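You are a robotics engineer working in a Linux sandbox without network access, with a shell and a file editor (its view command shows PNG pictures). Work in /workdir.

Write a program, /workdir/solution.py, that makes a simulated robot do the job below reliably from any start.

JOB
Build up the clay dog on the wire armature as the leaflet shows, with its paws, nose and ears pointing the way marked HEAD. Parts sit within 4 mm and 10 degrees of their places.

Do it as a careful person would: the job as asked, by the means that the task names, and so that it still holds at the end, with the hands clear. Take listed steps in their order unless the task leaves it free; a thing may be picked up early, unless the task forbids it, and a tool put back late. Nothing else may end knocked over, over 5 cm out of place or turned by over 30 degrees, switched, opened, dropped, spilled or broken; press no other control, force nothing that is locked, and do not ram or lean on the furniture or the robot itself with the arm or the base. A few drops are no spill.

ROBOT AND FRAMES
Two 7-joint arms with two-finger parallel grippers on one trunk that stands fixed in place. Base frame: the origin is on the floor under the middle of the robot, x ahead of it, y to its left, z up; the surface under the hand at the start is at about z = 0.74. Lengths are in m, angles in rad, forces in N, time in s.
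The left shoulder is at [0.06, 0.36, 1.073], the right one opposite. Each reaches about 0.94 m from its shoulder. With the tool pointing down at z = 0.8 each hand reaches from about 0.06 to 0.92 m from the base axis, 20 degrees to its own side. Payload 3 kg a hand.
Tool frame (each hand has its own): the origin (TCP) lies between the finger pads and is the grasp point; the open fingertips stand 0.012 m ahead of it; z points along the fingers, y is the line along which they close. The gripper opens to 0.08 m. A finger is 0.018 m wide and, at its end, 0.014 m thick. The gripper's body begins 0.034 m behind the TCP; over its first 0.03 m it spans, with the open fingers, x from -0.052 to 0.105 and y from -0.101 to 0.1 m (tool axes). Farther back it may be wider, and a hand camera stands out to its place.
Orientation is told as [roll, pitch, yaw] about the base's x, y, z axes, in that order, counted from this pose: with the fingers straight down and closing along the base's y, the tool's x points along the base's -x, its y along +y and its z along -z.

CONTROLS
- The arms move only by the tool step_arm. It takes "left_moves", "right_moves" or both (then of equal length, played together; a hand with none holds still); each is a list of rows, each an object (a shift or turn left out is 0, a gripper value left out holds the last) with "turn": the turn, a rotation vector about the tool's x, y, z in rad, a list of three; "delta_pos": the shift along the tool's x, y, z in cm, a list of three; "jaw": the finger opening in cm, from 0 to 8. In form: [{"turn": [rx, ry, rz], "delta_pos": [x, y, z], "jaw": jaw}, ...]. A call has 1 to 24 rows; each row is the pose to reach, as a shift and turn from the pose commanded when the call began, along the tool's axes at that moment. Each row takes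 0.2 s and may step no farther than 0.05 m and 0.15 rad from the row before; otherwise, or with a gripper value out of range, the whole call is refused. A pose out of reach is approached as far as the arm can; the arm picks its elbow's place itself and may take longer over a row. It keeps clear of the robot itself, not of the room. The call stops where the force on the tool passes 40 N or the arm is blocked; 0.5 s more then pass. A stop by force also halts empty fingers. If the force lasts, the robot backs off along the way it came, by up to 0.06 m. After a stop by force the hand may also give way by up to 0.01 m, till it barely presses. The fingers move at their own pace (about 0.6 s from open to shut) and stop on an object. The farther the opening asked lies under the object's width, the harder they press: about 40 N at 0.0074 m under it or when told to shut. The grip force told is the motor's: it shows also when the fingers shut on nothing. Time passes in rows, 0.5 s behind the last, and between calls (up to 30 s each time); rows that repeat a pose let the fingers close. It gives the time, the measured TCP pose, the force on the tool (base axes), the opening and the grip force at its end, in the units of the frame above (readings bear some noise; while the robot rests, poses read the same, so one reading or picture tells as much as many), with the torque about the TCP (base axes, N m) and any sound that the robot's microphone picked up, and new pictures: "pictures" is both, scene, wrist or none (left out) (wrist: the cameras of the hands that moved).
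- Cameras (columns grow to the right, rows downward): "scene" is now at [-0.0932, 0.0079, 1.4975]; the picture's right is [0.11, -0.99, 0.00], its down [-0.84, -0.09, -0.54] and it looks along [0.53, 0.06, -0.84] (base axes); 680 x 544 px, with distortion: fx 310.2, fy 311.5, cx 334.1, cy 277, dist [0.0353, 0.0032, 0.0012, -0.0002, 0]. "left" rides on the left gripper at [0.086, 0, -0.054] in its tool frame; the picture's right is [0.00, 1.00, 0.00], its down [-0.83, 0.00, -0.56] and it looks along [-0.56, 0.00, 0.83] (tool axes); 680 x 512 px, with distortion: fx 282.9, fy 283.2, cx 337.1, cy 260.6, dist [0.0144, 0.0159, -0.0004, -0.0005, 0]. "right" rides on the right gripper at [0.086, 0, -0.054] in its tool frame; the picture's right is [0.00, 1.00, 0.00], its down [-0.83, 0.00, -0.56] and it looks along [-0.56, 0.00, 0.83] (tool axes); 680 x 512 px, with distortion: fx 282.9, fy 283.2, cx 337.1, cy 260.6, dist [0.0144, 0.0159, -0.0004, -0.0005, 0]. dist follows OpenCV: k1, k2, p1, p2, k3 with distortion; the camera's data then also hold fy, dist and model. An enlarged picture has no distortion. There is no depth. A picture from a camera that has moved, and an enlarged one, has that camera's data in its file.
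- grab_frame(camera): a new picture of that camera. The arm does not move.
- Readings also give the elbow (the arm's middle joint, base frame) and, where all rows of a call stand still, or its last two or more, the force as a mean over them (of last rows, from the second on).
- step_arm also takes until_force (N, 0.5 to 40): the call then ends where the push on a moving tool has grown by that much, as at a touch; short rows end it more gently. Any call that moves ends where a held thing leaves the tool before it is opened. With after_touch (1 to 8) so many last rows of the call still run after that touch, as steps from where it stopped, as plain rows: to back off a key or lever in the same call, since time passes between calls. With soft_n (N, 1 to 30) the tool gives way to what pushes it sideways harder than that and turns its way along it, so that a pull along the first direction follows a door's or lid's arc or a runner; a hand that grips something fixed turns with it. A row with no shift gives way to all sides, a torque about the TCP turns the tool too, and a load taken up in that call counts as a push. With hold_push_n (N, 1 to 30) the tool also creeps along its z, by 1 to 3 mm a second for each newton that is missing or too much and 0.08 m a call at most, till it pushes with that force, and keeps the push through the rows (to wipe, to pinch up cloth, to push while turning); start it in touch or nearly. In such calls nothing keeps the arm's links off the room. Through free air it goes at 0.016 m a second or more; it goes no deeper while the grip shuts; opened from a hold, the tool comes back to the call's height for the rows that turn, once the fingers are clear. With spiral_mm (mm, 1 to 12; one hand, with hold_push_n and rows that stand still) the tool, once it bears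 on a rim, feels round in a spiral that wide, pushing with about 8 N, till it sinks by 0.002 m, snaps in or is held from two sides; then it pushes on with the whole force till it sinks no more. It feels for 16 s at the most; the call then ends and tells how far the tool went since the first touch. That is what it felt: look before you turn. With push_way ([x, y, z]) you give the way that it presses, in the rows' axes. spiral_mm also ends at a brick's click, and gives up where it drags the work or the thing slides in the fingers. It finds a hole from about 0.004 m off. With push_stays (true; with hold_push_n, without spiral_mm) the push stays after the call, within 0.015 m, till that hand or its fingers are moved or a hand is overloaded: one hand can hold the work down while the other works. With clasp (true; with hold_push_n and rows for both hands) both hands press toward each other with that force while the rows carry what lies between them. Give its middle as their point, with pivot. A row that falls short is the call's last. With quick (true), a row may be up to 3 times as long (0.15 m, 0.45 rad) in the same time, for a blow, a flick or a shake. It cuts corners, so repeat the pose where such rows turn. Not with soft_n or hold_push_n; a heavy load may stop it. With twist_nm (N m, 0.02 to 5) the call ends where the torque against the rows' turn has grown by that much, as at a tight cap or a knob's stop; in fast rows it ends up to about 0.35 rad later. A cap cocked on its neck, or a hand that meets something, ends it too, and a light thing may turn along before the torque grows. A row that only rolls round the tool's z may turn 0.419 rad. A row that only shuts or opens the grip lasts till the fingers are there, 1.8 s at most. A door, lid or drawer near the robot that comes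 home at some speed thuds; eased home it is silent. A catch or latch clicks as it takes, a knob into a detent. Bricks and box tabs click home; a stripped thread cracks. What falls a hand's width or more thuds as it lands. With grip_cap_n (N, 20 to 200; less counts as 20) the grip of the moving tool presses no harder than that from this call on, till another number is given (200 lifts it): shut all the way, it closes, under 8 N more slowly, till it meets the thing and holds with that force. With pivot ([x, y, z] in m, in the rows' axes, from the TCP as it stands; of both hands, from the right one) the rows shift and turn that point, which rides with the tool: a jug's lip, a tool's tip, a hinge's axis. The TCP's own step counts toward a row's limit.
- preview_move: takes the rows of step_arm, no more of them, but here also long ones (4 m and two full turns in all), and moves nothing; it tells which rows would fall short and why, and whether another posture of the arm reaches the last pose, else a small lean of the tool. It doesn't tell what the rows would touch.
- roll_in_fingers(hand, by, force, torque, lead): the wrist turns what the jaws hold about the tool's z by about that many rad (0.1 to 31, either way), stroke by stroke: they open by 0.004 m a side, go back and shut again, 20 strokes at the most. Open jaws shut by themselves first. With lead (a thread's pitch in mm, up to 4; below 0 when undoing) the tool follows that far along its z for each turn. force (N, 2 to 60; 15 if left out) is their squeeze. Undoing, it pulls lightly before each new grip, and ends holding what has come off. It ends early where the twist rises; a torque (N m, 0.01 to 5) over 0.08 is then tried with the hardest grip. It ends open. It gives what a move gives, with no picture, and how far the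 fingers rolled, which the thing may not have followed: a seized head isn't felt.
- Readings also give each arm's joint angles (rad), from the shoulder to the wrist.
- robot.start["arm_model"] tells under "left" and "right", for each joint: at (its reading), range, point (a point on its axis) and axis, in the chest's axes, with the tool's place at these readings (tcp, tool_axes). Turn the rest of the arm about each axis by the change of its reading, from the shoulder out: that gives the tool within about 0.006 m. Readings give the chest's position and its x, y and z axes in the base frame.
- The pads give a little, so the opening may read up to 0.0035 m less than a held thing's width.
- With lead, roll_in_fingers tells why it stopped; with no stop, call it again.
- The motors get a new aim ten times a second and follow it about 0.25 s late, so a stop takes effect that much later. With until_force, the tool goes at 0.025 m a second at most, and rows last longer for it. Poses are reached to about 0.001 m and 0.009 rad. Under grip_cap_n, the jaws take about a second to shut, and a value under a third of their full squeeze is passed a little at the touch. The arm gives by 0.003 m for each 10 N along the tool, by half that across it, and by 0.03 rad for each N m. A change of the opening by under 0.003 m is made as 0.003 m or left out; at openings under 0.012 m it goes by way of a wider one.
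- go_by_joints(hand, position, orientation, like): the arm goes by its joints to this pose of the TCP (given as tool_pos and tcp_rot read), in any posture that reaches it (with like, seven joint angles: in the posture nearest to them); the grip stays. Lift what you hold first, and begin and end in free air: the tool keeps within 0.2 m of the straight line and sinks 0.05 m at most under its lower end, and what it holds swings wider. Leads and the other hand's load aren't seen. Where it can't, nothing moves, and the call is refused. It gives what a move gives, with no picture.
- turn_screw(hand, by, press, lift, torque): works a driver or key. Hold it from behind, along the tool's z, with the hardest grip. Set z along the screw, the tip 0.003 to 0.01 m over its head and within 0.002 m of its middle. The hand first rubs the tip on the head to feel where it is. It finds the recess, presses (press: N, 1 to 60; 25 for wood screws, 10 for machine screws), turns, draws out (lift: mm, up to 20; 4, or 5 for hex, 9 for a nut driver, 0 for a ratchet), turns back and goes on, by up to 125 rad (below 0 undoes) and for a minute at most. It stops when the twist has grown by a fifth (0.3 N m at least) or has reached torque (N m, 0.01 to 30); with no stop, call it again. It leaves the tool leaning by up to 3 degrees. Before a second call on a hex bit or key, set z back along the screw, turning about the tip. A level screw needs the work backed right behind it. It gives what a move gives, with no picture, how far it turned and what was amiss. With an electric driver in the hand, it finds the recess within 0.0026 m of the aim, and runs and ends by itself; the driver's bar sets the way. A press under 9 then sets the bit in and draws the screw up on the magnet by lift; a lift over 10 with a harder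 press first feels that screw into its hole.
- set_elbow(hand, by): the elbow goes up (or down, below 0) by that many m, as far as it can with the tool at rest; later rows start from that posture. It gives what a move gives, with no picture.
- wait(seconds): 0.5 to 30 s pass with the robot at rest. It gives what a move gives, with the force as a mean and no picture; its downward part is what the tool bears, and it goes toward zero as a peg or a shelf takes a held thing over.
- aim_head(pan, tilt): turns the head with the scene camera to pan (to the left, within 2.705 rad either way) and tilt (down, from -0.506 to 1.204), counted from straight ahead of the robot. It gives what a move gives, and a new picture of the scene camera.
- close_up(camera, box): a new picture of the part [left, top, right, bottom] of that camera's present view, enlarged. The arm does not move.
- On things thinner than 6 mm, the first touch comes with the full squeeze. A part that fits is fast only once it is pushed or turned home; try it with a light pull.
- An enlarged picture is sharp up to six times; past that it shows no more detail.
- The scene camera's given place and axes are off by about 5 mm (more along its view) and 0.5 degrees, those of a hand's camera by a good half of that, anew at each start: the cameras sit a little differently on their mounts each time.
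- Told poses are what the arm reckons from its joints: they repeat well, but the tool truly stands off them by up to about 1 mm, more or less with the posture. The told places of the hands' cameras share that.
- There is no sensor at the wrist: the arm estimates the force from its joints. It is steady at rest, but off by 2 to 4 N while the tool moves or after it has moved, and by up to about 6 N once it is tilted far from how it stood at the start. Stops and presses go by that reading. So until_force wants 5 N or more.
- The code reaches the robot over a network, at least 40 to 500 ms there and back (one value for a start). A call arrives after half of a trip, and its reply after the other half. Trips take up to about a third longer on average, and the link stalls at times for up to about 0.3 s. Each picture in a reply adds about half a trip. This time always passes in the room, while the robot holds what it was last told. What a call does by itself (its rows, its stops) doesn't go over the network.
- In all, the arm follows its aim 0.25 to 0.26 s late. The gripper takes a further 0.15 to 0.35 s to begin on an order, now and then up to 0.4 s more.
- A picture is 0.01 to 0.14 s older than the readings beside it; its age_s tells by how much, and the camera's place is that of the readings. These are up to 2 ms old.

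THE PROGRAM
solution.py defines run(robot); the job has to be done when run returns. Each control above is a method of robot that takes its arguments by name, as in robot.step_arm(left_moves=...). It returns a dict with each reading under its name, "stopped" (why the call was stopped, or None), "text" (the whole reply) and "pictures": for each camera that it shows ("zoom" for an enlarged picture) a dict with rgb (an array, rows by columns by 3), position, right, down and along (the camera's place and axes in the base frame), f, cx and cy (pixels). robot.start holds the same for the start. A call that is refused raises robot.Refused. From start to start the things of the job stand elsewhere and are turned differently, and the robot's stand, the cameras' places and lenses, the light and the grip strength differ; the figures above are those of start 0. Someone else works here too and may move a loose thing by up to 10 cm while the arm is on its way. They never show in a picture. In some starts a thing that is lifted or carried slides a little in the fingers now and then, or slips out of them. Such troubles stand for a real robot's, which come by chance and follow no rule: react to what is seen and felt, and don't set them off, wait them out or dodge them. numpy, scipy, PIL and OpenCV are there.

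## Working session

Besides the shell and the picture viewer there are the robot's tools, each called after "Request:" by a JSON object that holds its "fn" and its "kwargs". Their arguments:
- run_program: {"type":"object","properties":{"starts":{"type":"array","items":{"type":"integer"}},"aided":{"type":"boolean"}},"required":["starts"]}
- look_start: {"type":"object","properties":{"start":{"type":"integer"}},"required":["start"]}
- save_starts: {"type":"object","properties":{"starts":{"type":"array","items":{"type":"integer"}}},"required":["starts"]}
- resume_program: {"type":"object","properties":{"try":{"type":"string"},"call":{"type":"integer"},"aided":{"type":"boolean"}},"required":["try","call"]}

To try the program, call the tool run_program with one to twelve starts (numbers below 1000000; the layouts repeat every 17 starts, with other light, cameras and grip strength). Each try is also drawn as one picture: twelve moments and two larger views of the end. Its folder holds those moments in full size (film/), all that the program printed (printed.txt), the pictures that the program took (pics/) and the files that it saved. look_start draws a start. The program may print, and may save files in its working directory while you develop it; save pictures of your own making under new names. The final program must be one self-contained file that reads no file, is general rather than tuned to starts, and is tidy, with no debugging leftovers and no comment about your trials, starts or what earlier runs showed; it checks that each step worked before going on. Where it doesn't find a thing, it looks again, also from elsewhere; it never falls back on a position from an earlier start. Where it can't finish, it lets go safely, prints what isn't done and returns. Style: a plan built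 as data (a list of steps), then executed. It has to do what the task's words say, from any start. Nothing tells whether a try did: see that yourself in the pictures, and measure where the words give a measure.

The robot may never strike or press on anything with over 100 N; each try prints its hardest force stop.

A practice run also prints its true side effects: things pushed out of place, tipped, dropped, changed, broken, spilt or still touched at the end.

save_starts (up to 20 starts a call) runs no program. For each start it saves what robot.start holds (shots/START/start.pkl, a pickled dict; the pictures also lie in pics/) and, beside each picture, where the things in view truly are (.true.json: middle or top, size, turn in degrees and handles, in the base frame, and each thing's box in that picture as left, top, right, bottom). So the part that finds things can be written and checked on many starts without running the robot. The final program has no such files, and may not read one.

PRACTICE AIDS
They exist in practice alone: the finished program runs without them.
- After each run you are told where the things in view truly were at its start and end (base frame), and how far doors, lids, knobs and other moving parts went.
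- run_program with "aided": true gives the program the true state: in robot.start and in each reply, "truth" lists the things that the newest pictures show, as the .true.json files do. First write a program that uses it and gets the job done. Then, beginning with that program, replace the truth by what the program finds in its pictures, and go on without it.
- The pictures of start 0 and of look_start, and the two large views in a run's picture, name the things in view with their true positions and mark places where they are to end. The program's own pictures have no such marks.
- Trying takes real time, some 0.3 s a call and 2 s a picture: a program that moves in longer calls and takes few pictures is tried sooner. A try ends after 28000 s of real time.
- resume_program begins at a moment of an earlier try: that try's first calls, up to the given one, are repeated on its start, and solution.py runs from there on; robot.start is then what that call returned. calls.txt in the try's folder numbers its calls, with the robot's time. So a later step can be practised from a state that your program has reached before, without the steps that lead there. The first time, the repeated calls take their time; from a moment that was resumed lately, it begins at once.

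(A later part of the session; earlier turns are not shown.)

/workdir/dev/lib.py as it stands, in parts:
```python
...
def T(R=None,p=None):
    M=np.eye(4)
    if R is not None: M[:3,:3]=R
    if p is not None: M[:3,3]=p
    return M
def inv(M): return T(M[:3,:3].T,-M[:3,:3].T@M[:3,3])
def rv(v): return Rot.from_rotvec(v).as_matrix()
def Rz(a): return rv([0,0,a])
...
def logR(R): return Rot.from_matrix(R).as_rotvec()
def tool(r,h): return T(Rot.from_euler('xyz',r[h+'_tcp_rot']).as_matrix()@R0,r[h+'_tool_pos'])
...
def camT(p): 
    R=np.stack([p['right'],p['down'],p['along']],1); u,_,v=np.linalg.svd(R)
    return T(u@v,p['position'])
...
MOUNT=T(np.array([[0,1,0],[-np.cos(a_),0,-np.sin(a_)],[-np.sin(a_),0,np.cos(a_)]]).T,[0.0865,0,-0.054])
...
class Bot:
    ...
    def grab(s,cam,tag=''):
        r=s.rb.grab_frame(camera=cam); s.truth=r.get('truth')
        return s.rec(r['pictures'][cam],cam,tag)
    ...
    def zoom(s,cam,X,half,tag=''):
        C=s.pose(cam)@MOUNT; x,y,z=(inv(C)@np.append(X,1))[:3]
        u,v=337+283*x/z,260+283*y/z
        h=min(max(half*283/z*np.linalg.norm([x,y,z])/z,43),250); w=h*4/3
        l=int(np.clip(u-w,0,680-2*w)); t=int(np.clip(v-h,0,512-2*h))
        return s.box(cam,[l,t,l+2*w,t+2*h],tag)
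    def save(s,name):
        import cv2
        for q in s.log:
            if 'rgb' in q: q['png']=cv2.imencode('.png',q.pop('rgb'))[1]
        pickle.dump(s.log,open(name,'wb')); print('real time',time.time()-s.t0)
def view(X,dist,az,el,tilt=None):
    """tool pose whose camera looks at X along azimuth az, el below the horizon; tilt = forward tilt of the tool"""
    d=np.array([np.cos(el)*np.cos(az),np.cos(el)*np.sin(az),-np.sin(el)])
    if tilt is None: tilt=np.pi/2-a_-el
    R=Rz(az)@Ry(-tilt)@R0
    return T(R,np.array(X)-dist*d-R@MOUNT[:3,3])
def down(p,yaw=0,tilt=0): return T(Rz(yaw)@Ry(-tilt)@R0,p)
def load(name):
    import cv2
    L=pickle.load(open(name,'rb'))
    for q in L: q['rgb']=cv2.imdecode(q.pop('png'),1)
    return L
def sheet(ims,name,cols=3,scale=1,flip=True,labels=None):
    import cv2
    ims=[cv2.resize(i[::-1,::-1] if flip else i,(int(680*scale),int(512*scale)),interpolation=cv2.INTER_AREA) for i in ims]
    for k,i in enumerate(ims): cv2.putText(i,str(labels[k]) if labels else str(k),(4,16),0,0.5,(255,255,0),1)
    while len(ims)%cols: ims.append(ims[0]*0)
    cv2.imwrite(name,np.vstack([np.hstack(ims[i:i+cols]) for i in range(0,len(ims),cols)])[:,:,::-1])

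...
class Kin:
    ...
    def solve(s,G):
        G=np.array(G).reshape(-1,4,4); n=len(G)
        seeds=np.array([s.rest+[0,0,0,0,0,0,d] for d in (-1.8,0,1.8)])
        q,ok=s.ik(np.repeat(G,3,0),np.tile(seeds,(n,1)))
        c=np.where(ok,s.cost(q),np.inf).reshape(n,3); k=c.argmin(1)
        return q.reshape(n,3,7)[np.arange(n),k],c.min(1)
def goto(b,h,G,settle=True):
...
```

```bash
cd /workdir; cat > solution.py <<'EOF'
import sys; sys.path.insert(0,'/workdir/dev')
from lib import *
def run(robot):
    b=Bot(robot); D=np.radians
    tr=robot.start['truth']
    goto(b,'right',down([0.3,-0.6,1.1],0))
    goto(b,'left',down([0.3,0.6,1.1],0))
    b.grab('scene','scene')
    A=np.array([0.49,-0.04,0.80])
    for h,sg in (('left',1),('right',-1)):
        for az,el,d in ((0,55,.33),(0,75,.3),(-45,60,.33),(-45,35,.33),(-90,25,.33),(-90,55,.3),(-90,80,.3),(-135,65,.36),(-180,75,.38),(30,55,.33),(0,35,.33)):
            if goto(b,h,view(A,d,D(az*sg),D(el))) is None: continue
            b.grab(h,'cal'); b.zoom(h,A+[0,0,0.03],0.1,'arm')
        seen=set()
        for t in tr:
            c=np.array(t['centre'])
            if c[1]*sg<-0.04*sg-0.002 or t['name'] in seen: continue
            seen.add(t['name'])
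            for az in (0,-90):
                if goto(b,h,view(c,0.3,D(az*sg),D(45))) is None: continue
                b.grab(h,'cal'); b.zoom(h,c,0.04,t['name'])
        goto(b,h,down([0.3,0.6*sg,1.1],0))
    b.save('exp.pkl')
EOF
```

```text
(no output)
```

Request:
{"fn": "run_program", "kwargs": {"starts": [6], "aided": true}}

```text
start 6: the program ran to its end; ended at 204 s after 165 calls; force stops 0; side effects: none; picture: runs/005_start6/film.png
truly, at the start (base frame, m): clay front paw middle [0.228, -0.145, 0.766], turned -37.0 degrees; clay front paw middle [0.315, 0.356, 0.766], turned -8.0 degrees; clay hind paw middle [0.477, -0.347, 0.779], turned 63.0 degrees; clay hind paw middle [0.412, -0.385, 0.779], turned -33.0 degrees; clay upper foreleg middle [0.557, 0.138, 0.776], turned -94.0 degrees; clay upper foreleg middle [0.233, 0.063, 0.764], turned 54.0 degrees; clay thigh middle [0.36, -0.434, 0.765], turned 75.0 degrees; clay thigh middle [0.423, -0.466, 0.765], turned -94.0 degrees; clay breast middle [0.458, 0.149, 0.788], turned -92.0 degrees; clay rump middle [0.601, -0.086, 0.771], turned 38.0 degrees; clay ribcage middle [0.622, -0.288, 0.773], turned 147.0 degrees; clay back strip middle [0.553, -0.401, 0.76], turned 8.0 degrees; clay neck middle [0.42, 0.285, 0.782], turned -73.0 degrees; clay tail middle [0.307, -0.365, 0.782], turned 77.0 degrees; clay head middle [0.328, -0.041, 0.759], turned 79.0 degrees; clay ear middle [0.493, 0.266, 0.767], turned -9.0 degrees
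truly, at the end (base frame, m): clay front paw middle [0.228, -0.145, 0.766], turned -37.0 degrees; clay front paw middle [0.315, 0.356, 0.766], turned -8.0 degrees; clay hind paw middle [0.477, -0.347, 0.779], turned 63.0 degrees; clay hind paw middle [0.412, -0.385, 0.779], turned -33.0 degrees; clay upper foreleg middle [0.557, 0.138, 0.776], turned -94.0 degrees; clay upper foreleg middle [0.233, 0.063, 0.764], turned 54.0 degrees; clay thigh middle [0.36, -0.434, 0.765], turned 75.0 degrees; clay thigh middle [0.423, -0.466, 0.765], turned -94.0 degrees; clay breast middle [0.458, 0.149, 0.788], turned -92.0 degrees; clay rump middle [0.601, -0.086, 0.771], turned 38.0 degrees; clay ribcage middle [0.622, -0.288, 0.773], turned 147.0 degrees; clay back strip middle [0.553, -0.401, 0.76], turned 8.0 degrees; clay neck middle [0.42, 0.285, 0.782], turned -73.0 degrees; clay tail middle [0.307, -0.365, 0.782], turned 77.0 degrees; clay head middle [0.328, -0.041, 0.759], turned 79.0 degrees; clay ear middle [0.493, 0.266, 0.767], turned -9.0 degrees
posture differs [ 0.13  0.   -0.13 -0.   -0.01 -0.    0.01]
no ik left [0.19795125 0.356      0.94128887]
no ik left [0.315      0.47304875 0.94128887]
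posture differs [ 0.12 -0.   -0.11 -0.    0.01  0.   -0.01]
no ik left [0.30295125 0.285      0.95728887]
no ik left [0.37595125 0.266      0.94228887]
no ik right [ 0.36959126 -0.16040874  0.96950783]
posture differs [-0.17 -0.    0.17  0.    0.02 -0.   -0.01]
no ik right [ 0.11095125 -0.145       0.94128887]
no ik right [ 0.228      -0.26204875  0.94128887]
no ik right [ 0.35995125 -0.347       0.95428887]
no ik right [ 0.24295125 -0.434       0.94028887]
posture differs [-0.19  0.    0.19  0.   -0.   -0.   -0.  ]
no ik right [ 0.18995125 -0.365       0.95728887]
no ik right [ 0.307      -0.48204875  0.95728887]
real time 152.96615552902222
```

```bash
cd /workdir; python3 -c "
import sys; sys.path.insert(0,'dev')
from lib import *
L=load('runs/005_start6/exp.pkl')
P=[q for q in L if q['tag'].startswith('clay')]
sheet([q['rgb'] for q in P],'v/a.png',5,0.5,labels=[q['tag'] for q in P])
sheet([q['rgb'] for q in L if q['tag']=='arm'][:12],'v/b.png',4,0.5)
"
```

```text
(no output)
```

View /workdir/v/a.png

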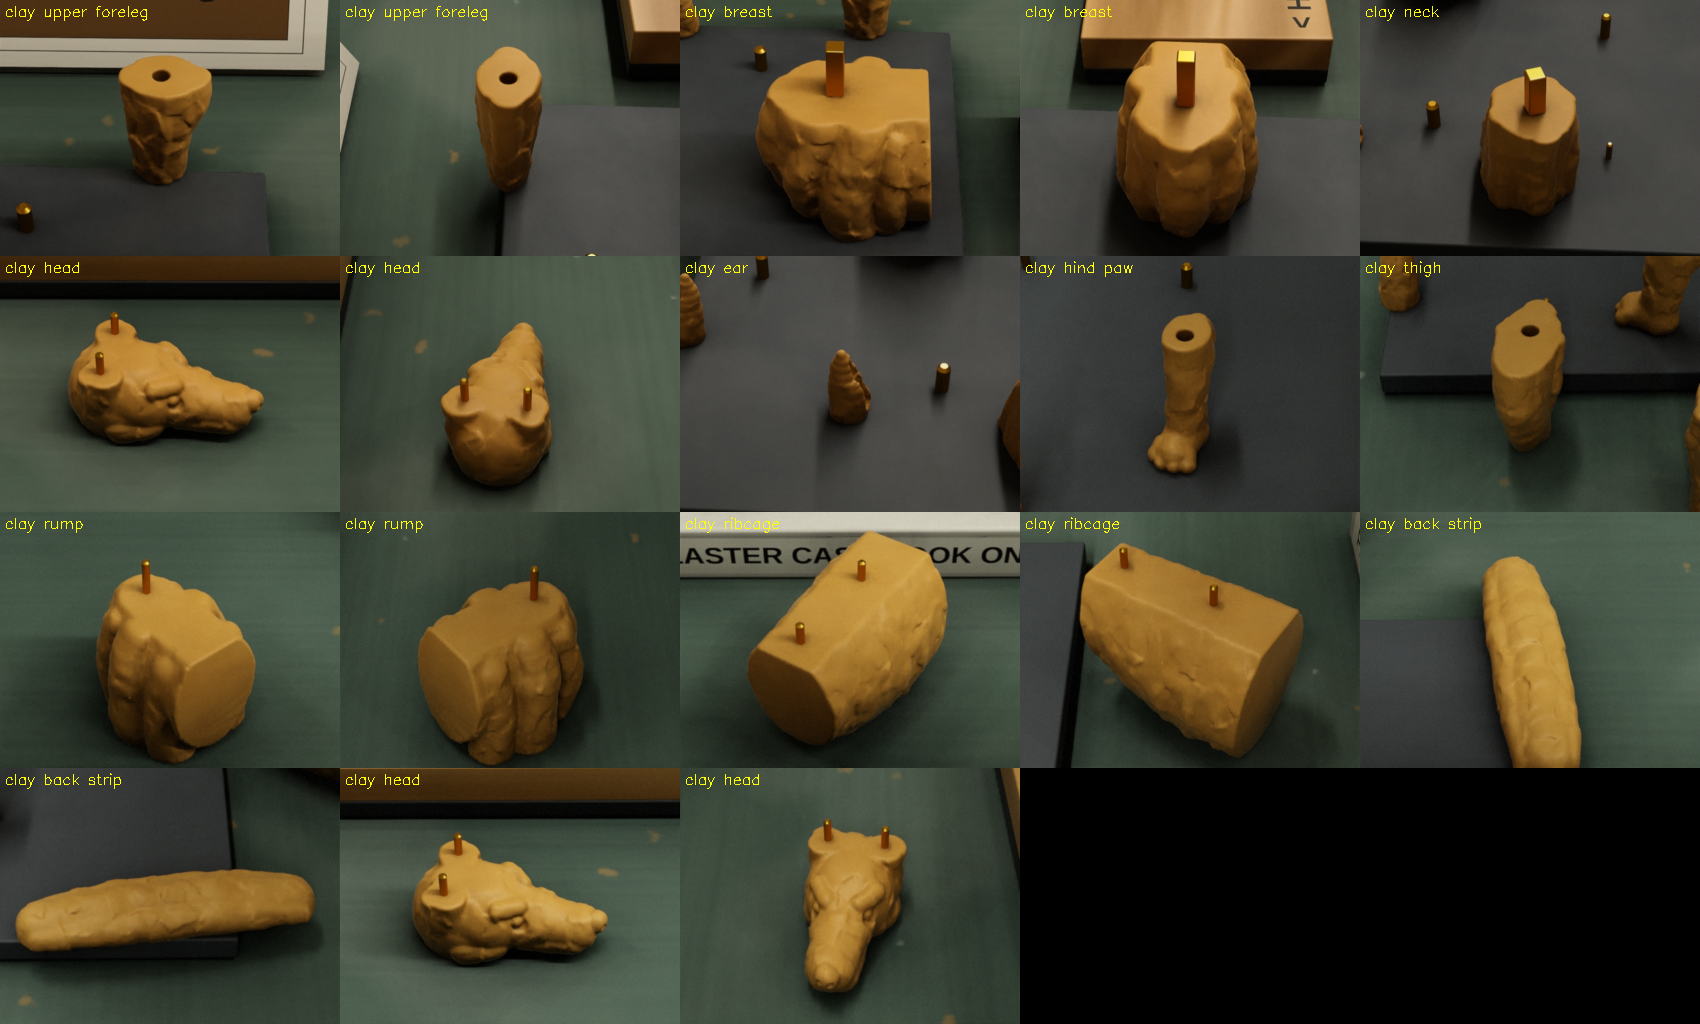

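View /workdir/v/b.png

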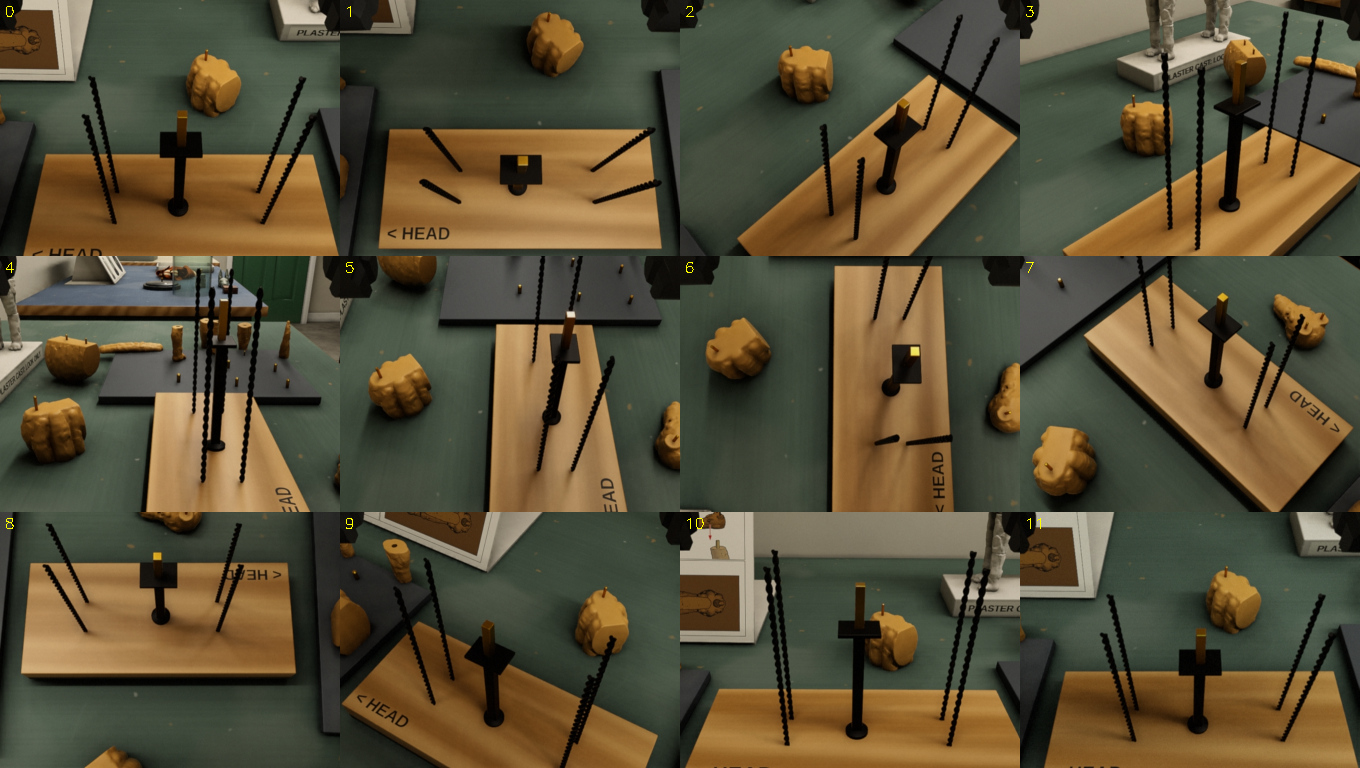

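```bash
cd /workdir; cat > dev/ba.py <<'EOF'
import sys; sys.path.insert(0,'/workdir/dev')
from lib import *
import cv2
from scipy.optimize import least_squares
from scipy.sparse import lil_matrix
np.set_printoptions(precision=2,suppress=True,linewidth=200)
def norm_pts(q,uv):
    K=np.array([[q['f'],0,q['cx']],[0,q.get('fy',q['f']),q['cy']],[0,0,1]])
    return cv2.undistortPoints(np.asarray(uv,float).reshape(-1,1,2),K,np.array(q.get('dist',np.zeros(5)),float)).reshape(-1,2)
def E(x): return T(rv(x[:3]),x[3:])
if __name__=='__main__':
    L=load('/workdir/runs/005_start6/exp.pkl')
    for h in ('left','right'):
        V=[q for q in L if q['cam']==h and q['tag']=='cal']
        print(h,'mount from readings (mm, mrad)')
        for q in V:
            M=inv(MOUNT)@inv(tool(q['reading'],h))@camT(q); M=inv(tool(q['reading'],h))@camT(q)@inv(MOUNT)
            print((M[:3,3]*1e3),logR(M[:3,:3])*1e3, (camT(q)[:3,3]-(tool(q['reading'],h)@MOUNT)[:3,3])*1e3)
EOF
python3 dev/ba.py | head -50
```

```text
left mount from readings (mm, mrad)
[ 0.53 -0.17 -0.22] [-0.69 -0.23  0.23] [-0.55 -0.19  0.19]
[ 0.36 -0.5   0.01] [-1.77 -0.28  0.09] [-0.37 -0.59  0.08]
[-0.1  -1.31 -0.5 ] [-0.18 -0.75 -0.19] [-0.87 -1.01  0.44]
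[-0.11 -1.02 -0.11] [-0.23 -0.12  0.67] [-0.64 -0.73  0.13]
[-0.82 -1.    0.27] [-2.21  0.58 -0.12] [-1.13 -0.84  0.25]
[-0.79 -0.5  -0.07] [ 0.11  1.18 -0.33] [-0.52 -0.85  0.19]
[-0.69 -0.64 -0.23] [-0.92  0.69 -0.48] [-0.73 -0.78 -0.03]
[-1.31 -0.13 -0.51] [ 1.14  0.48 -0.77] [-1.09 -0.9   0.34]
[-1.17  0.48 -0.36] [0.9  0.1  0.34] [-1.24 -0.56 -0.04]
[ 0.59  0.21 -0.21] [-1.56 -0.86 -0.8 ] [-0.58 -0.27  0.13]
[ 0.43 -0.7  -0.62] [ 0.55 -0.95  1.21] [-0.64 -0.56  0.33]
[ 0.6  -0.53 -0.55] [-1.35 -1.11 -0.78] [-0.73 -0.67  0.32]
[-0.56 -0.82  0.09] [-0.98  0.02  0.8 ] [-0.8  -0.57  0.02]
[ 0.59 -0.59 -0.57] [-0.11 -1.4   1.13] [-0.73 -0.5   0.32]
[-0.76 -0.78  0.15] [-0.79  1.08 -0.24] [-0.84 -0.81  0.1 ]
[-0.8  -0.55 -0.05] [-0.99  1.34 -0.19] [-0.62 -0.83  0.32]
[ 0.54 -0.46 -0.64] [-1.6  -2.18  0.51] [-0.73 -0.5   0.32]
[-0.73 -0.89 -0.04] [-0.03  0.57  0.89] [-0.81 -0.73  0.22]
[-0.79 -0.74  0.05] [-1.25  1.28  0.85] [-0.74 -0.83  0.22]
right mount from readings (mm, mrad)
[-0.65 -0.04 -0.56] [-0.44 -1.79  0.47] [ 0.55 -0.03  0.42]
[-1.02  0.04 -0.82] [-0.99 -1.13 -0.7 ] [ 1.14 -0.07  0.36]
[-0.53 -0.36 -0.64] [-0.79 -2.03 -0.22] [0.61 0.02 0.43]
[-0.23 -0.6  -0.5 ] [-0.41 -1.97 -0.79] [ 0.69 -0.06  0.34]
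[-0.51 -0.51 -0.88] [ 1.71 -0.87 -0.51] [0.46 0.45 0.82]
[-0.15 -0.5  -0.67] [-0.76 -0.99 -0.05] [0.55 0.32 0.49]
[ 0.07 -0.32 -0.52] [ 0.72 -1.23  0.44] [0.22 0.12 0.43]
[ 0.37  0.06 -0.37] [ 1.13  0.57 -0.77] [ 0.18 -0.05  0.51]
[-0.97  0.34 -0.24] [-2.57 -0.08  0.36] [ 0.95 -0.28  0.24]
[-1.08 -0.15 -0.52] [-2.08 -1.31  0.57] [ 0.8  -0.21  0.73]
[-0.54 -0.31 -0.49] [ 0.72 -0.75  0.14] [0.26 0.41 0.51]
[-0.23 -0.59 -0.61] [ 0.7  -0.26 -0.11] [0.56 0.11 0.61]
[-0.78 -0.07 -0.74] [-1.38 -0.69  1.38] [ 0.6  -0.02  0.81]
[-0.32 -0.58 -0.64] [ 1.49 -1.69 -0.68] [0.56 0.13 0.52]
[-0.92 -0.1  -0.4 ] [-0.48 -1.54  0.27] [ 0.77 -0.1   0.42]
[-0.07 -0.42 -0.56] [ 0.5  -0.6  -0.95] [ 0.47 -0.06  0.51]
[-1.15 -0.25 -0.53] [-0.72 -2.37 -0.13] [ 0.94 -0.3   0.51]
[-0.46 -0.49 -0.51] [-0.   -0.94 -0.93] [0.57 0.31 0.5 ]
[-0.47  0.05 -0.33] [-0.68  0.02  0.94] [0.4  0.1  0.41]
[-0.23 -0.54 -0.36] [ 1.06 -1.08  0.52] [0.43 0.11 0.3 ]
```

```bash
cd /workdir; cat > dev/ba2.py <<'EOF'
from ba import *
L=load('/workdir/runs/005_start6/exp.pkl')
sift=cv2.SIFT_create(contrastThreshold=0.02)
def feats(q):
    g=cv2.cvtColor(q['rgb'],cv2.COLOR_RGB2GRAY); m=np.full(g.shape,255,np.uint8)
    if q['tag']=='cal': m[315:]=0
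    k,d=sift.detectAndCompute(g,m); q['uv']=np.array([p.pt for p in k])-0.25; q['d']=d; q['xy']=norm_pts(q,q['uv'])
def rays(C,xy):
    d=np.c_[xy,np.ones(len(xy))]@C[:3,:3].T; return d/np.linalg.norm(d,axis=1)[:,None]
def gap(Ca,a,Cb,b):
    da,db=rays(Ca,a),rays(Cb,b); n=np.cross(da,db); s=np.linalg.norm(n,axis=1); t=Cb[:3,3]-Ca[:3,3]
    la=(np.cross(t,db)*n).sum(1)/s**2
    return n@t/s, Ca[:3,3]+da*la[:,None], s
for h in ('left','right'):
    V=[q for q in L if q['cam']==h and q['tag'] in('cal','arm')]
    for q in V: feats(q); q['C']=camT(q)
    pairs=[]; bf=cv2.BFMatcher()
    for i,a in enumerate(V):
        for j,b in enumerate(V[:i]):
            if np.linalg.norm(a['C'][:3,3]-b['C'][:3,3])<0.03: continue
            m=np.array([(x.queryIdx,x.trainIdx) for x,y in bf.knnMatch(a['d'],b['d'],k=2) if x.distance<0.7*y.distance]).reshape(-1,2)
            if len(m)<3: continue
            g,X,s=gap(a['C'],a['xy'][m[:,0]],b['C'],b['xy'][m[:,1]])
            ok=(abs(g)<0.01)&(X[:,2]>0.72)&(X[:,2]<1.05)&(s>0.1)&(X[:,0]<0.95)&(abs(X[:,1])<0.7)
            if ok.sum()>=3: pairs.append((i,j,a['xy'][m[ok,0]],b['xy'][m[ok,1]]))
    print(h,len(pairs),sum(len(p[2]) for p in pairs))
    for name in ('cam','tool'):
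        B=[q['C'] if name=='cam' else tool(q['reading'],h)@MOUNT for q in V]
        def res(x):
            C=[c@E(x) for c in B]
            return np.concatenate([gap(C[i],a,C[j],b)[0] for i,j,a,b in pairs])*1e3
        r=least_squares(res,np.zeros(6),loss='cauchy',f_scale=0.3,x_scale=1e-3)
        print(name,r.x*1e3,np.median(abs(r.fun)))
        if name=='cam': x0=r.x
    keys=sorted(set(tuple(q['position']) for q in V)); 
    cl=[]; idx=[]
    for q in V:
        for k,c in enumerate(cl):
            if np.linalg.norm(c-q['position'])<1e-3: idx.append(k);break
        else: cl.append(q['position']); idx.append(len(cl)-1)
    def res(x):
        d=x[6:].reshape(-1,3); C=[T(None,d[k])@q['C']@E(x[:6]) for k,q in zip(idx,V)]
        return np.concatenate([gap(C[i],a,C[j],b)[0] for i,j,a,b in pairs]+[d.ravel()*0.3])*1e3
    r=least_squares(res,np.r_[x0,np.zeros(3*len(cl))],loss='cauchy',f_scale=0.3,x_scale=1e-3,max_nfev=15)
    print('free',r.x[:6]*1e3,np.median(abs(r.fun))); print(r.x[6:].reshape(-1,3).T*1e3)
EOF
cd dev; time python3 ba2.py
```

```text
left 281 5304
cam [ 2.29 -2.14 -3.9   0.86  0.89 -0.1 ] 0.4015209247179178
tool [ 0.45 -2.29 -3.73  0.98  0.54  0.29] 0.37199206248667777
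free [  0.52  -1.07  -2.89   8.23  30.46 317.47] 0.021991607594740847
[[  -6.55  -27.02  -10.47    0.93   -2.92   -2.05   -2.02    4.64   16.73   -0.4     7.63  -90.61  -71.28   11.59   29.87   69.09  145.67  164.74   -5.33]
 [  24.7    24.56   39.28   26.68   25.21   63.26   65.81   43.05   41.53   20.93   26.76 -158.67 -122.76 -170.18 -133.91 -275.21   26.21   61.56 -255.8 ]
 [ -33.      3.    -31.53  -33.31  -33.01   -7.52    6.11  -58.21  -76.05  -32.89  -34.12   12.7    12.77    0.13   -0.16    7.23   29.47   30.39   22.6 ]]
right 199 2461
cam [-5.81  5.2   2.3  -1.43  1.17  1.61] 0.39746634580060397
tool [-5.13  5.01  2.8  -1.23  1.94  1.85] 0.4803350251348234
free [-5.07  5.29  2.21 -1.42  1.5   6.43] 0.32726949251760445
[[ 0.08 -0.14  0.33  0.03 -0.01 -0.02 -0.16 -0.07  0.06 -0.09  1.11  0.91 -2.24 -1.64 -2.46 -0.42 -2.45  0.11  1.45  2.56]
 [-0.21 -0.28  0.02 -0.98 -0.71 -0.43 -0.25 -0.2  -0.15 -0.28  0.84  0.68  0.62 -0.18  3.01  1.17  4.24  1.58  0.2  -0.36]
 [-0.46  0.03 -0.38 -0.25  0.14  0.26 -0.41 -0.42 -0.29 -0.38  0.02  0.07  0.74  0.41  0.56  0.06  0.46  0.03  0.58 -0.5 ]]
real	0m47.041s
user	0m56.059s
sys	0m0.793s
```

```bash
cd /workdir; python3 -c "
import sys; sys.path.insert(0,'dev')
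from lib import *
L=load('runs/005_start6/exp.pkl')
A=[q for q in L if q['tag']=='arm']
sheet([A[i]['rgb'] for i in (1,8,10,3)],'v/b.png',2,1,flip=False)
"
```

```text
(no output)
```

View /workdir/v/b.png

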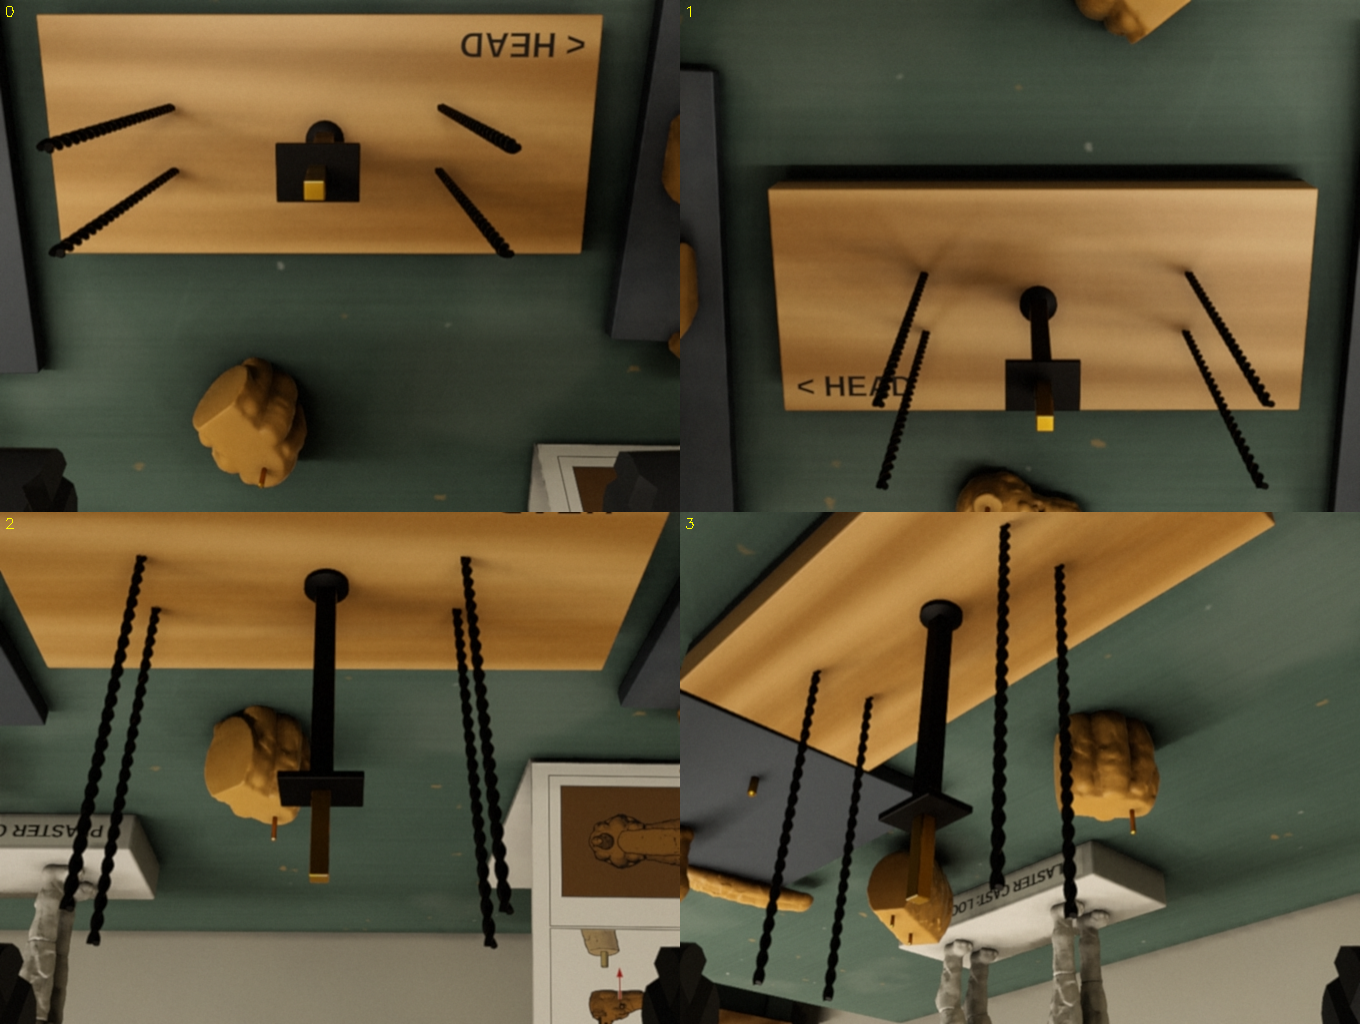

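```bash
cd /workdir/dev; cat > t1.py <<'EOF'
from ba import *
np.set_printoptions(precision=1)
L=load('/workdir/runs/005_start6/exp.pkl')
A=[q for q in L if q['tag']=='arm']; V=[A[i] for i in (1,8,10,3)]
off=[(0,0),(680,0),(0,512),(680,512)]
pts={'cFnear':{0:(603,15),1:(785,410),3:(1275,520)},'cFfar':{0:(581,253),1:(769,189),2:(603,669)},
'cHnear':{0:(37,15),1:(1299,410)},'cHfar':{0:(62,253),1:(1317,188),2:(48,667),3:(869,768)},
'fFn':{0:(441,107),1:(925,333),2:(465,559),3:(1005,526)},'fFf':{0:(439,171),1:(924,274),2:(457,610),3:(1060,568)},
'fHn':{0:(172,107),1:(1186,332),2:(141,558),3:(816,673)},'fHf':{0:(176,171),1:(1188,273),2:(156,610),3:(868,699)},
'tFn':{0:(515,148),1:(882,486),2:(506,910),3:(997,886)},'tFf':{0:(508,253),1:(879,403),2:(490,944),3:(1070,915)},
'tHn':{0:(45,147),1:(1262,486),2:(67,908),3:(759,983)},'tHf':{0:(57,253),1:(1268,403),2:(94,942),3:(828,998)},
'peg':{0:(314,190),1:(1045,423),2:(319,878),3:(918,898)},
'pl1':{0:(360,143),1:(1005,410),2:(364,777)},'pl2':{0:(276,202),1:(1080,360),2:(281,805)}}
names=list(pts)
def res(x):
    out=[]
    for k,n in enumerate(names):
        for v,uv in pts[n].items():
            c=inv(camT(V[v])@E(x[:6]))@np.append(x[6+3*k:9+3*k],1); q=V[v]
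            out+=[q['cx']+q['f']*c[0]/c[2]-(uv[0]-off[v][0]),q['cy']+q['f']*c[1]/c[2]-(uv[1]-off[v][1])]
    return np.r_[out,(x[:6]-np.array([2.29,-2.14,-3.9,0.86,0.89,-0.1])*1e-3)*1e3]
r=least_squares(res,np.r_[np.zeros(6),np.tile([0.48,-0.04,0.8],len(names))]); print(r.x[:6]*1e3,r.fun.std())
X=dict(zip(names,r.x[6:].reshape(-1,3)))
o=sum(X[n] for n in names[:4])/4; ex=X['cFnear']+X['cFfar']-X['cHnear']-X['cHfar']; a=np.arctan2(ex[1],ex[0]); print(o*1e3,np.degrees(a))
for n in names: print(n,(X[n]-o)@Rz(a)*1e3)
EOF
python3 t1.py
```

```text
[-1.7  4.1  3.1 -2.2  0.3  1.9] 13.897452399847973
[458.3 -48.3 784. ] 86.17549806642621
cFnear [123.8  37.9  38.3]
cFfar [124.8 -37.9 -13.8]
cHnear [-126.4   53.4   -8.8]
cHfar [-122.1  -53.4  -15.7]
fFn [ 51.   26.5 -13.7]
fFf [ 53.   -2.4 -13.4]
fHn [-70.4  18.8 -13.7]
fHf [-68.4 -10.  -13.6]
tFn [ 50.3  26.4 123.3]
tFf [ 52.1  -2.3 123.4]
tHn [-71.2  19.  123.1]
tHf [-69.2  -9.6 123. ]
peg [ -1.2   8.9 107.8]
pl1 [12.2 19.  78.6]
pl2 [-13.9  -2.2  78.2]
```

```bash
cd /workdir/dev; sed -i "s/,3:(1275,520)//" t1.py; python3 t1.py
cat > vis.py <<'EOF'
from lib import *
import cv2
np.set_printoptions(precision=2,suppress=True,linewidth=200)
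def E(x): return T(rv(x[:3]),x[3:])
def app(M,P): return P@M[:3,:3].T+M[:3,3]
def unit(v): return v/(np.linalg.norm(v,axis=-1,keepdims=True)+1e-12)
class Pic:
    def __init__(s,q,k=1.6):
        s.q=q; s.cam=q['cam']; s.told=camT(q); s.C=s.told; s.f=q['f']; s.c=np.array([q['cx'],q['cy']])
        rgb=q['rgb']
        if 'dist' in q:
            K=np.array([[q['f'],0,q['cx']],[0,q['fy'],q['cy']],[0,0,1]]); K2=K.copy(); K2[1,1]=q['f']
            rgb=cv2.undistort(rgb,K,np.array(q['dist'],float),None,K2)
        s.c=s.c-0.5
        s.rgb=rgb; f=cv2.GaussianBlur(rgb.astype(np.float32),(0,0),0.8)
        s.F=f[...,0]-k*f[...,2]; s.G=f.max(2); s.h,s.w=s.F.shape
    def proj(s,P):
        X=(P-s.C[:3,3])@s.C[:3,:3]
        return s.c+s.f*X[...,:2]/X[...,2:],X[...,2]
    def inside(s,uv,m=3): return (uv[...,0]>m)&(uv[...,0]<s.w-1-m)&(uv[...,1]>m)&(uv[...,1]<s.h-1-m)
    def sample(s,img,uv):
        uv=uv.astype(np.float32)
        return cv2.remap(img,uv[...,0],uv[...,1],cv2.INTER_LINEAR,borderMode=cv2.BORDER_REPLICATE)
    def plane(s,uv,n):
        """normal, in the camera's axes, of the plane of sight through the picture line (uv, n)"""
        return unit(np.c_[n,-(n*(uv-s.c)).sum(1)/s.f])
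def peak(score,t):
    i=np.clip(score.argmax(1),1,len(t)-2); k=np.arange(len(i)); a,b,c=score[k,i-1],score[k,i],score[k,i+1]
    d=np.clip(0.5*(a-c)/np.minimum(a-2*b+c,-1e-6),-1,1)
    return t[i]+d*(t[1]-t[0]),b*((b>=a)&(b>=c))
from scipy.ndimage import gaussian_filter1d,uniform_filter1d
def line_points(p,A,B,n):
    P=A+(B-A)*np.linspace(0,1,n)[:,None]
    uv,z=p.proj(P); d=unit(p.proj(P+1e-3*(B-A))[0]-uv)
    return P,uv,np.c_[d[:,1],-d[:,0]],z
DIM=dict(xf=0.0608,xh=-0.0608,y=0.0144,bx0=-0.115,bx1=0.135,by=0.055,h=0.137)
def wires(D): return np.array([[D['xf'],D['y'],0],[D['xf'],-D['y'],0],[D['xh'],D['y'],0],[D['xh'],-D['y'],0]])
def corners(D): return np.array([[D['bx1'],D['by'],0],[D['bx0'],D['by'],0],[D['bx0'],-D['by'],0],[D['bx1'],-D['by'],0]])
def armature_edges(p,M,reach,D=DIM,use_wires=True):
    out=[]; K=app(M,corners(D)); t=np.arange(-reach-0.003,reach+0.0031,0.0002)
    for i in range(4):
        A,B=K[i],K[(i+1)%4]
        if np.cross(B-A,p.C[:3,3]-A)[2]<0: continue
        P,uv,n,z=line_points(p,A+0.03*(B-A),B-0.03*(B-A),30)
        n*=np.sign((n*(uv-p.proj(M[:3,3])[0])).sum(1))[:,None]
        step=n*(p.f/z)[:,None]; S=uv[:,None]+t[:,None]*step[:,None]
        g=-gaussian_filter1d(p.sample(p.F,S),2,order=1,axis=1)[:,15:-15]
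        d,v=peak(g,t[15:-15]); ok=(v>2)&p.inside(S[:,0])&p.inside(S[:,-1])
        if ok.any(): out.append((P[ok],p.plane(uv+d[:,None]*step,n)[ok],np.full(ok.sum(),0.5),np.full(ok.sum(),4+i)))
    if use_wires:
        W=app(M,np.vstack([wires(D),[[0.008,0,0]]])); up=M[:3,2]; c=p.C[:3,3]
        for i in range(4):
            P,uv,n,z=line_points(p,W[i]+0.005*up,W[i]+(D['h']-0.004)*up,40)
            step=n*(p.f/z)[:,None]; S=uv[:,None]+t[:,None]*step[:,None]
            g=p.sample(p.G,S); b=uniform_filter1d(gaussian_filter1d(g,2,axis=1),5,axis=1)
            lo=np.minimum(b[:,:-30],b[:,30:]); sc=uniform_filter1d((lo-b[:,15:-15])/(lo+10),9,axis=1)
            d,v=peak(sc,t[15:-15]); ok=(v>0.35)&p.inside(S[:,0])&p.inside(S[:,-1])
            i0=np.round((d-t[0])/0.0002).astype(int); idx=i0[:,None]+np.arange(-15,16); w=np.take_along_axis(g,idx.clip(0,len(t)-1),1)
            lvl=np.minimum(w[:,0],w[:,-1])[:,None]; lo_=w.min(1)[:,None]; dark=np.clip((lvl*0.8+0.2*lo_-w)/(0.6*(lvl-lo_)+1e-3),0,1)
            d=(dark*t[idx.clip(0,len(t)-1)]).sum(1)/(dark.sum(1)+1e-9)
            for j in range(5):
                if j!=i:
                    N=unit(np.cross(W[j]-c,up)); ok&=np.abs((P-c)@N)>(0.006 if j<4 else 0.018)
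            if ok.any(): out.append((P[ok],p.plane(uv+d[:,None]*step,n)[ok],np.ones(ok.sum()),np.full(ok.sum(),i)))
    if not out: return np.zeros((0,3)),np.zeros((0,3)),np.zeros(0),np.zeros(0,int)
    return [np.concatenate(x) for x in zip(*out)]
def fit_armature(pics,M,mounts,D=DIM,free_dims=False,sig_view=0.0004,sched=((0.010,0),(0.006,0),(0.004,1),(0.002,1),(0.002,1)),sig_m=(0.005,0.003)):
    cams=sorted(mounts); nd=6 if free_dims else 0; n=4+6*len(cams)+3*len(pics)+nd; D=dict(D)
    off=np.zeros((len(pics),3)); mounts={k:v.copy() for k,v in mounts.items()}
    def place():
        for p,o in zip(pics,off): p.C=T(None,o)@p.told@E(mounts[p.cam])
    for reach,uw in sched:
        place(); meas=[armature_edges(p,M,reach,D,uw) for p in pics]; loc=[app(inv(M),m[0]) for m in meas]
        for it in range(4):
            place(); Js=[];rs=[];ws=[]
            for k,(p,(P,Nc,w,tag)) in enumerate(zip(pics,meas)):
                X=app(M,loc[k]); N=Nc@p.C[:3,:3].T; Xc=(X-p.C[:3,3])@p.C[:3,:3]; J=np.zeros((len(X),n))
                J[:,:3]=N; J[:,3]=np.cross(X-M[:3,3],N)[:,2]; c=4+6*cams.index(p.cam)
                J[:,c:c+3]=-np.cross(Xc,Nc); J[:,c+3:c+6]=-Nc; c=4+6*len(cams)+3*k; J[:,c:c+3]=-N
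                if nd:
                    Nl=N@M[:3,:3]; sy=np.sign(loc[k][:,1])
                    J[:,-6]=Nl[:,0]*np.where(tag<2,1,-1)*(tag<4); J[:,-5]=Nl[:,1]*sy*(tag<2); J[:,-4]=Nl[:,1]*sy*((tag==2)|(tag==3))
                    J[:,-3]=Nl[:,0]*(tag==5); J[:,-2]=Nl[:,0]*(tag==7); J[:,-1]=Nl[:,1]*sy*((tag==4)|(tag==6))
                Js.append(J); rs.append((Xc*Nc).sum(1)); ws.append(w)
            J,r,w=np.vstack(Js),np.concatenate(rs),np.concatenate(ws)
            sc=max(reach/(2+3*it),0.0002); w=w/(1+(r/sc)**2)/0.0004**2
            pr=np.r_[np.zeros(4),np.tile(np.repeat(sig_m,3),len(cams))**-2.,np.full(off.size,sig_view**-2),np.ones(nd)]
            cur=np.r_[np.zeros(4),np.concatenate([mounts[c] for c in cams]),off.ravel(),np.zeros(nd)]
            H=(J.T*w)@J+np.diag(pr+1); x=-np.linalg.solve(H,J.T@(w*r)+pr*cur)
            M=T(Rz(x[3])@M[:3,:3],M[:3,3]+x[:3]); off+=x[4+6*len(cams):n-nd].reshape(-1,3)
            for i,c in enumerate(cams): mounts[c]+=x[4+6*i:10+6*i]
            if nd and uw:
                dd=x[-6:]; D['xf']+=dd[0];D['xh']-=dd[0];D['y']+=(dd[1]+dd[2])/2;D['bx0']+=dd[3];D['bx1']+=dd[4];D['by']+=dd[5]; break
    place()
    return M,mounts,dict(off=off,D=D,r=r,sd=np.sqrt(np.diag(np.linalg.inv(H))),n=len(r),meas=meas)
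EOF
cat > t2.py <<'EOF'
from vis import *
L=load('/workdir/runs/005_start6/exp.pkl')
for base in ('cam','tool'):
    P=[Pic(q) for q in L if q['tag']=='arm']
    if base=='tool':
        for p in P: p.told=tool(p.q['reading'],p.cam)@MOUNT
    M=T(Rz(np.radians(89.7)),[0.4505,-0.0575,0.770])
    M,m,o=fit_armature(P,M,{'left':np.zeros(6),'right':np.zeros(6)},free_dims=True,sched=((0.012,0),(0.01,0),(0.004,1),(0.003,1),(0.003,1),(0.002,1),(0.002,1),(0.002,1)))
    print(base,M[:3,3]*1e3,np.degrees(logR(M[:3,:3])),{k:v*1e3 for k,v in m.items()},{k:round(v*1e3,2) for k,v in o['D'].items()},np.median(abs(o['r']))*1e3,o['n']); print(o['off'].T*1e3,o['off'].std()*1e3); print(o['sd'][:16]*1e3)
ims=[]
for p,me in zip(P,o['meas']):
    im=p.rgb.copy()
    for u in p.proj(me[0])[0]: cv2.circle(im,tuple(np.round(u).astype(int)),2,(0,255,255),-1)
    ims.append(im)
sheet(ims[:12],'../v/a.png',4,0.6)
EOF
python3 t2.py
```

```text
[ 0.6 -1.5 -4.9  0.5  0.1  0.2] 0.7744763076485451
[449.8 -49.9 767.7] 90.18730286897144
cFnear [124.7  54.5   0.5]
cFfar [124.8 -54.5  -0. ]
cHnear [-124.4   54.6    0.5]
cHfar [-125.1  -54.6   -1. ]
fFn [54.9 14.7  1.1]
fFf [ 54.9 -14.5   1.1]
fHn [-68.1  14.8   1.1]
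fHf [-68.  -14.3   1.1]
tFn [ 55.   14.6 139.3]
tFf [ 54.8 -14.3 139.2]
tHn [-68.1  14.6 139.4]
tHf [-68.2 -14.3 139.1]
peg [  1.7   0.2 123.7]
pl1 [15.7  9.9 94. ]
pl2 [-12.1  -9.9  93.5]
cam [452.05 469.07 766.28] [ 0.    0.   90.02] {'left': array([ 0., -0., -0.,  0.,  0.,  0.]), 'right': array([ 0., -0.,  0., -0., -0.,  0.])} {'xf': np.float64(60.8), 'xh': np.float64(-60.8), 'y': np.float64(14.4), 'bx0': np.float64(-115.0), 'bx1': np.float64(135.0), 'by': np.float64(54.11), 'h': 137.0} 0.01840102672792665 1
[[ 0. -0.  0.  0.  0. -0. -0.  0.  0.  0. -0. -0. -0.  0.  0. -0. -0.  0. -0. -0. -0.]
 [-0.  0. -0. -0.  0. -0.  0. -0. -0. -0.  0.  0.  0. -0.  0.  0.  0.  0.  0. -0.  0.]
 [ 0. -0.  0.  0.  0. -0.  0. -0. -0.  0. -0. -0. -0.  0. -0.  0. -0. -0.  0. -0. -0.]] 2.665339003057004e-10
[ 662.69 1000.    917.23  999.99    5.      5.      5.      3.      3.      3.      5.      5.      5.      3.      3.      3.  ]
tool [453.3  568.97 766.47] [ 0.    0.   89.85] {'left': array([ 0., -0.,  0.,  0.,  0.,  0.]), 'right': array([ 0., -0.,  0., -0., -0.,  0.])} {'xf': np.float64(60.8), 'xh': np.float64(-60.8), 'y': np.float64(14.4), 'bx0': np.float64(-115.0), 'bx1': np.float64(135.0), 'by': np.float64(54.37), 'h': 137.0} 0.038742812098341295 1
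[[ 0. -0.  0.  0.  0. -0. -0. -0. -0. -0.  0.  0.  0.  0.  0.  0. -0. -0.  0.  0. -0.]
 [-0.  0. -0. -0.  0.  0.  0. -0.  0.  0. -0. -0. -0. -0. -0. -0.  0.  0. -0. -0.  0.]
 [ 0. -0.  0.  0.  0.  0. -0.  0.  0. -0.  0.  0.  0.  0. -0.  0.  0.  0. -0.  0. -0.]] 5.590727324090279e-10
[ 666.79 1000.    915.75  997.25    5.      5.      5.      3.      3.      3.      5.      5.      5.      3.      3.      3.  ]
```

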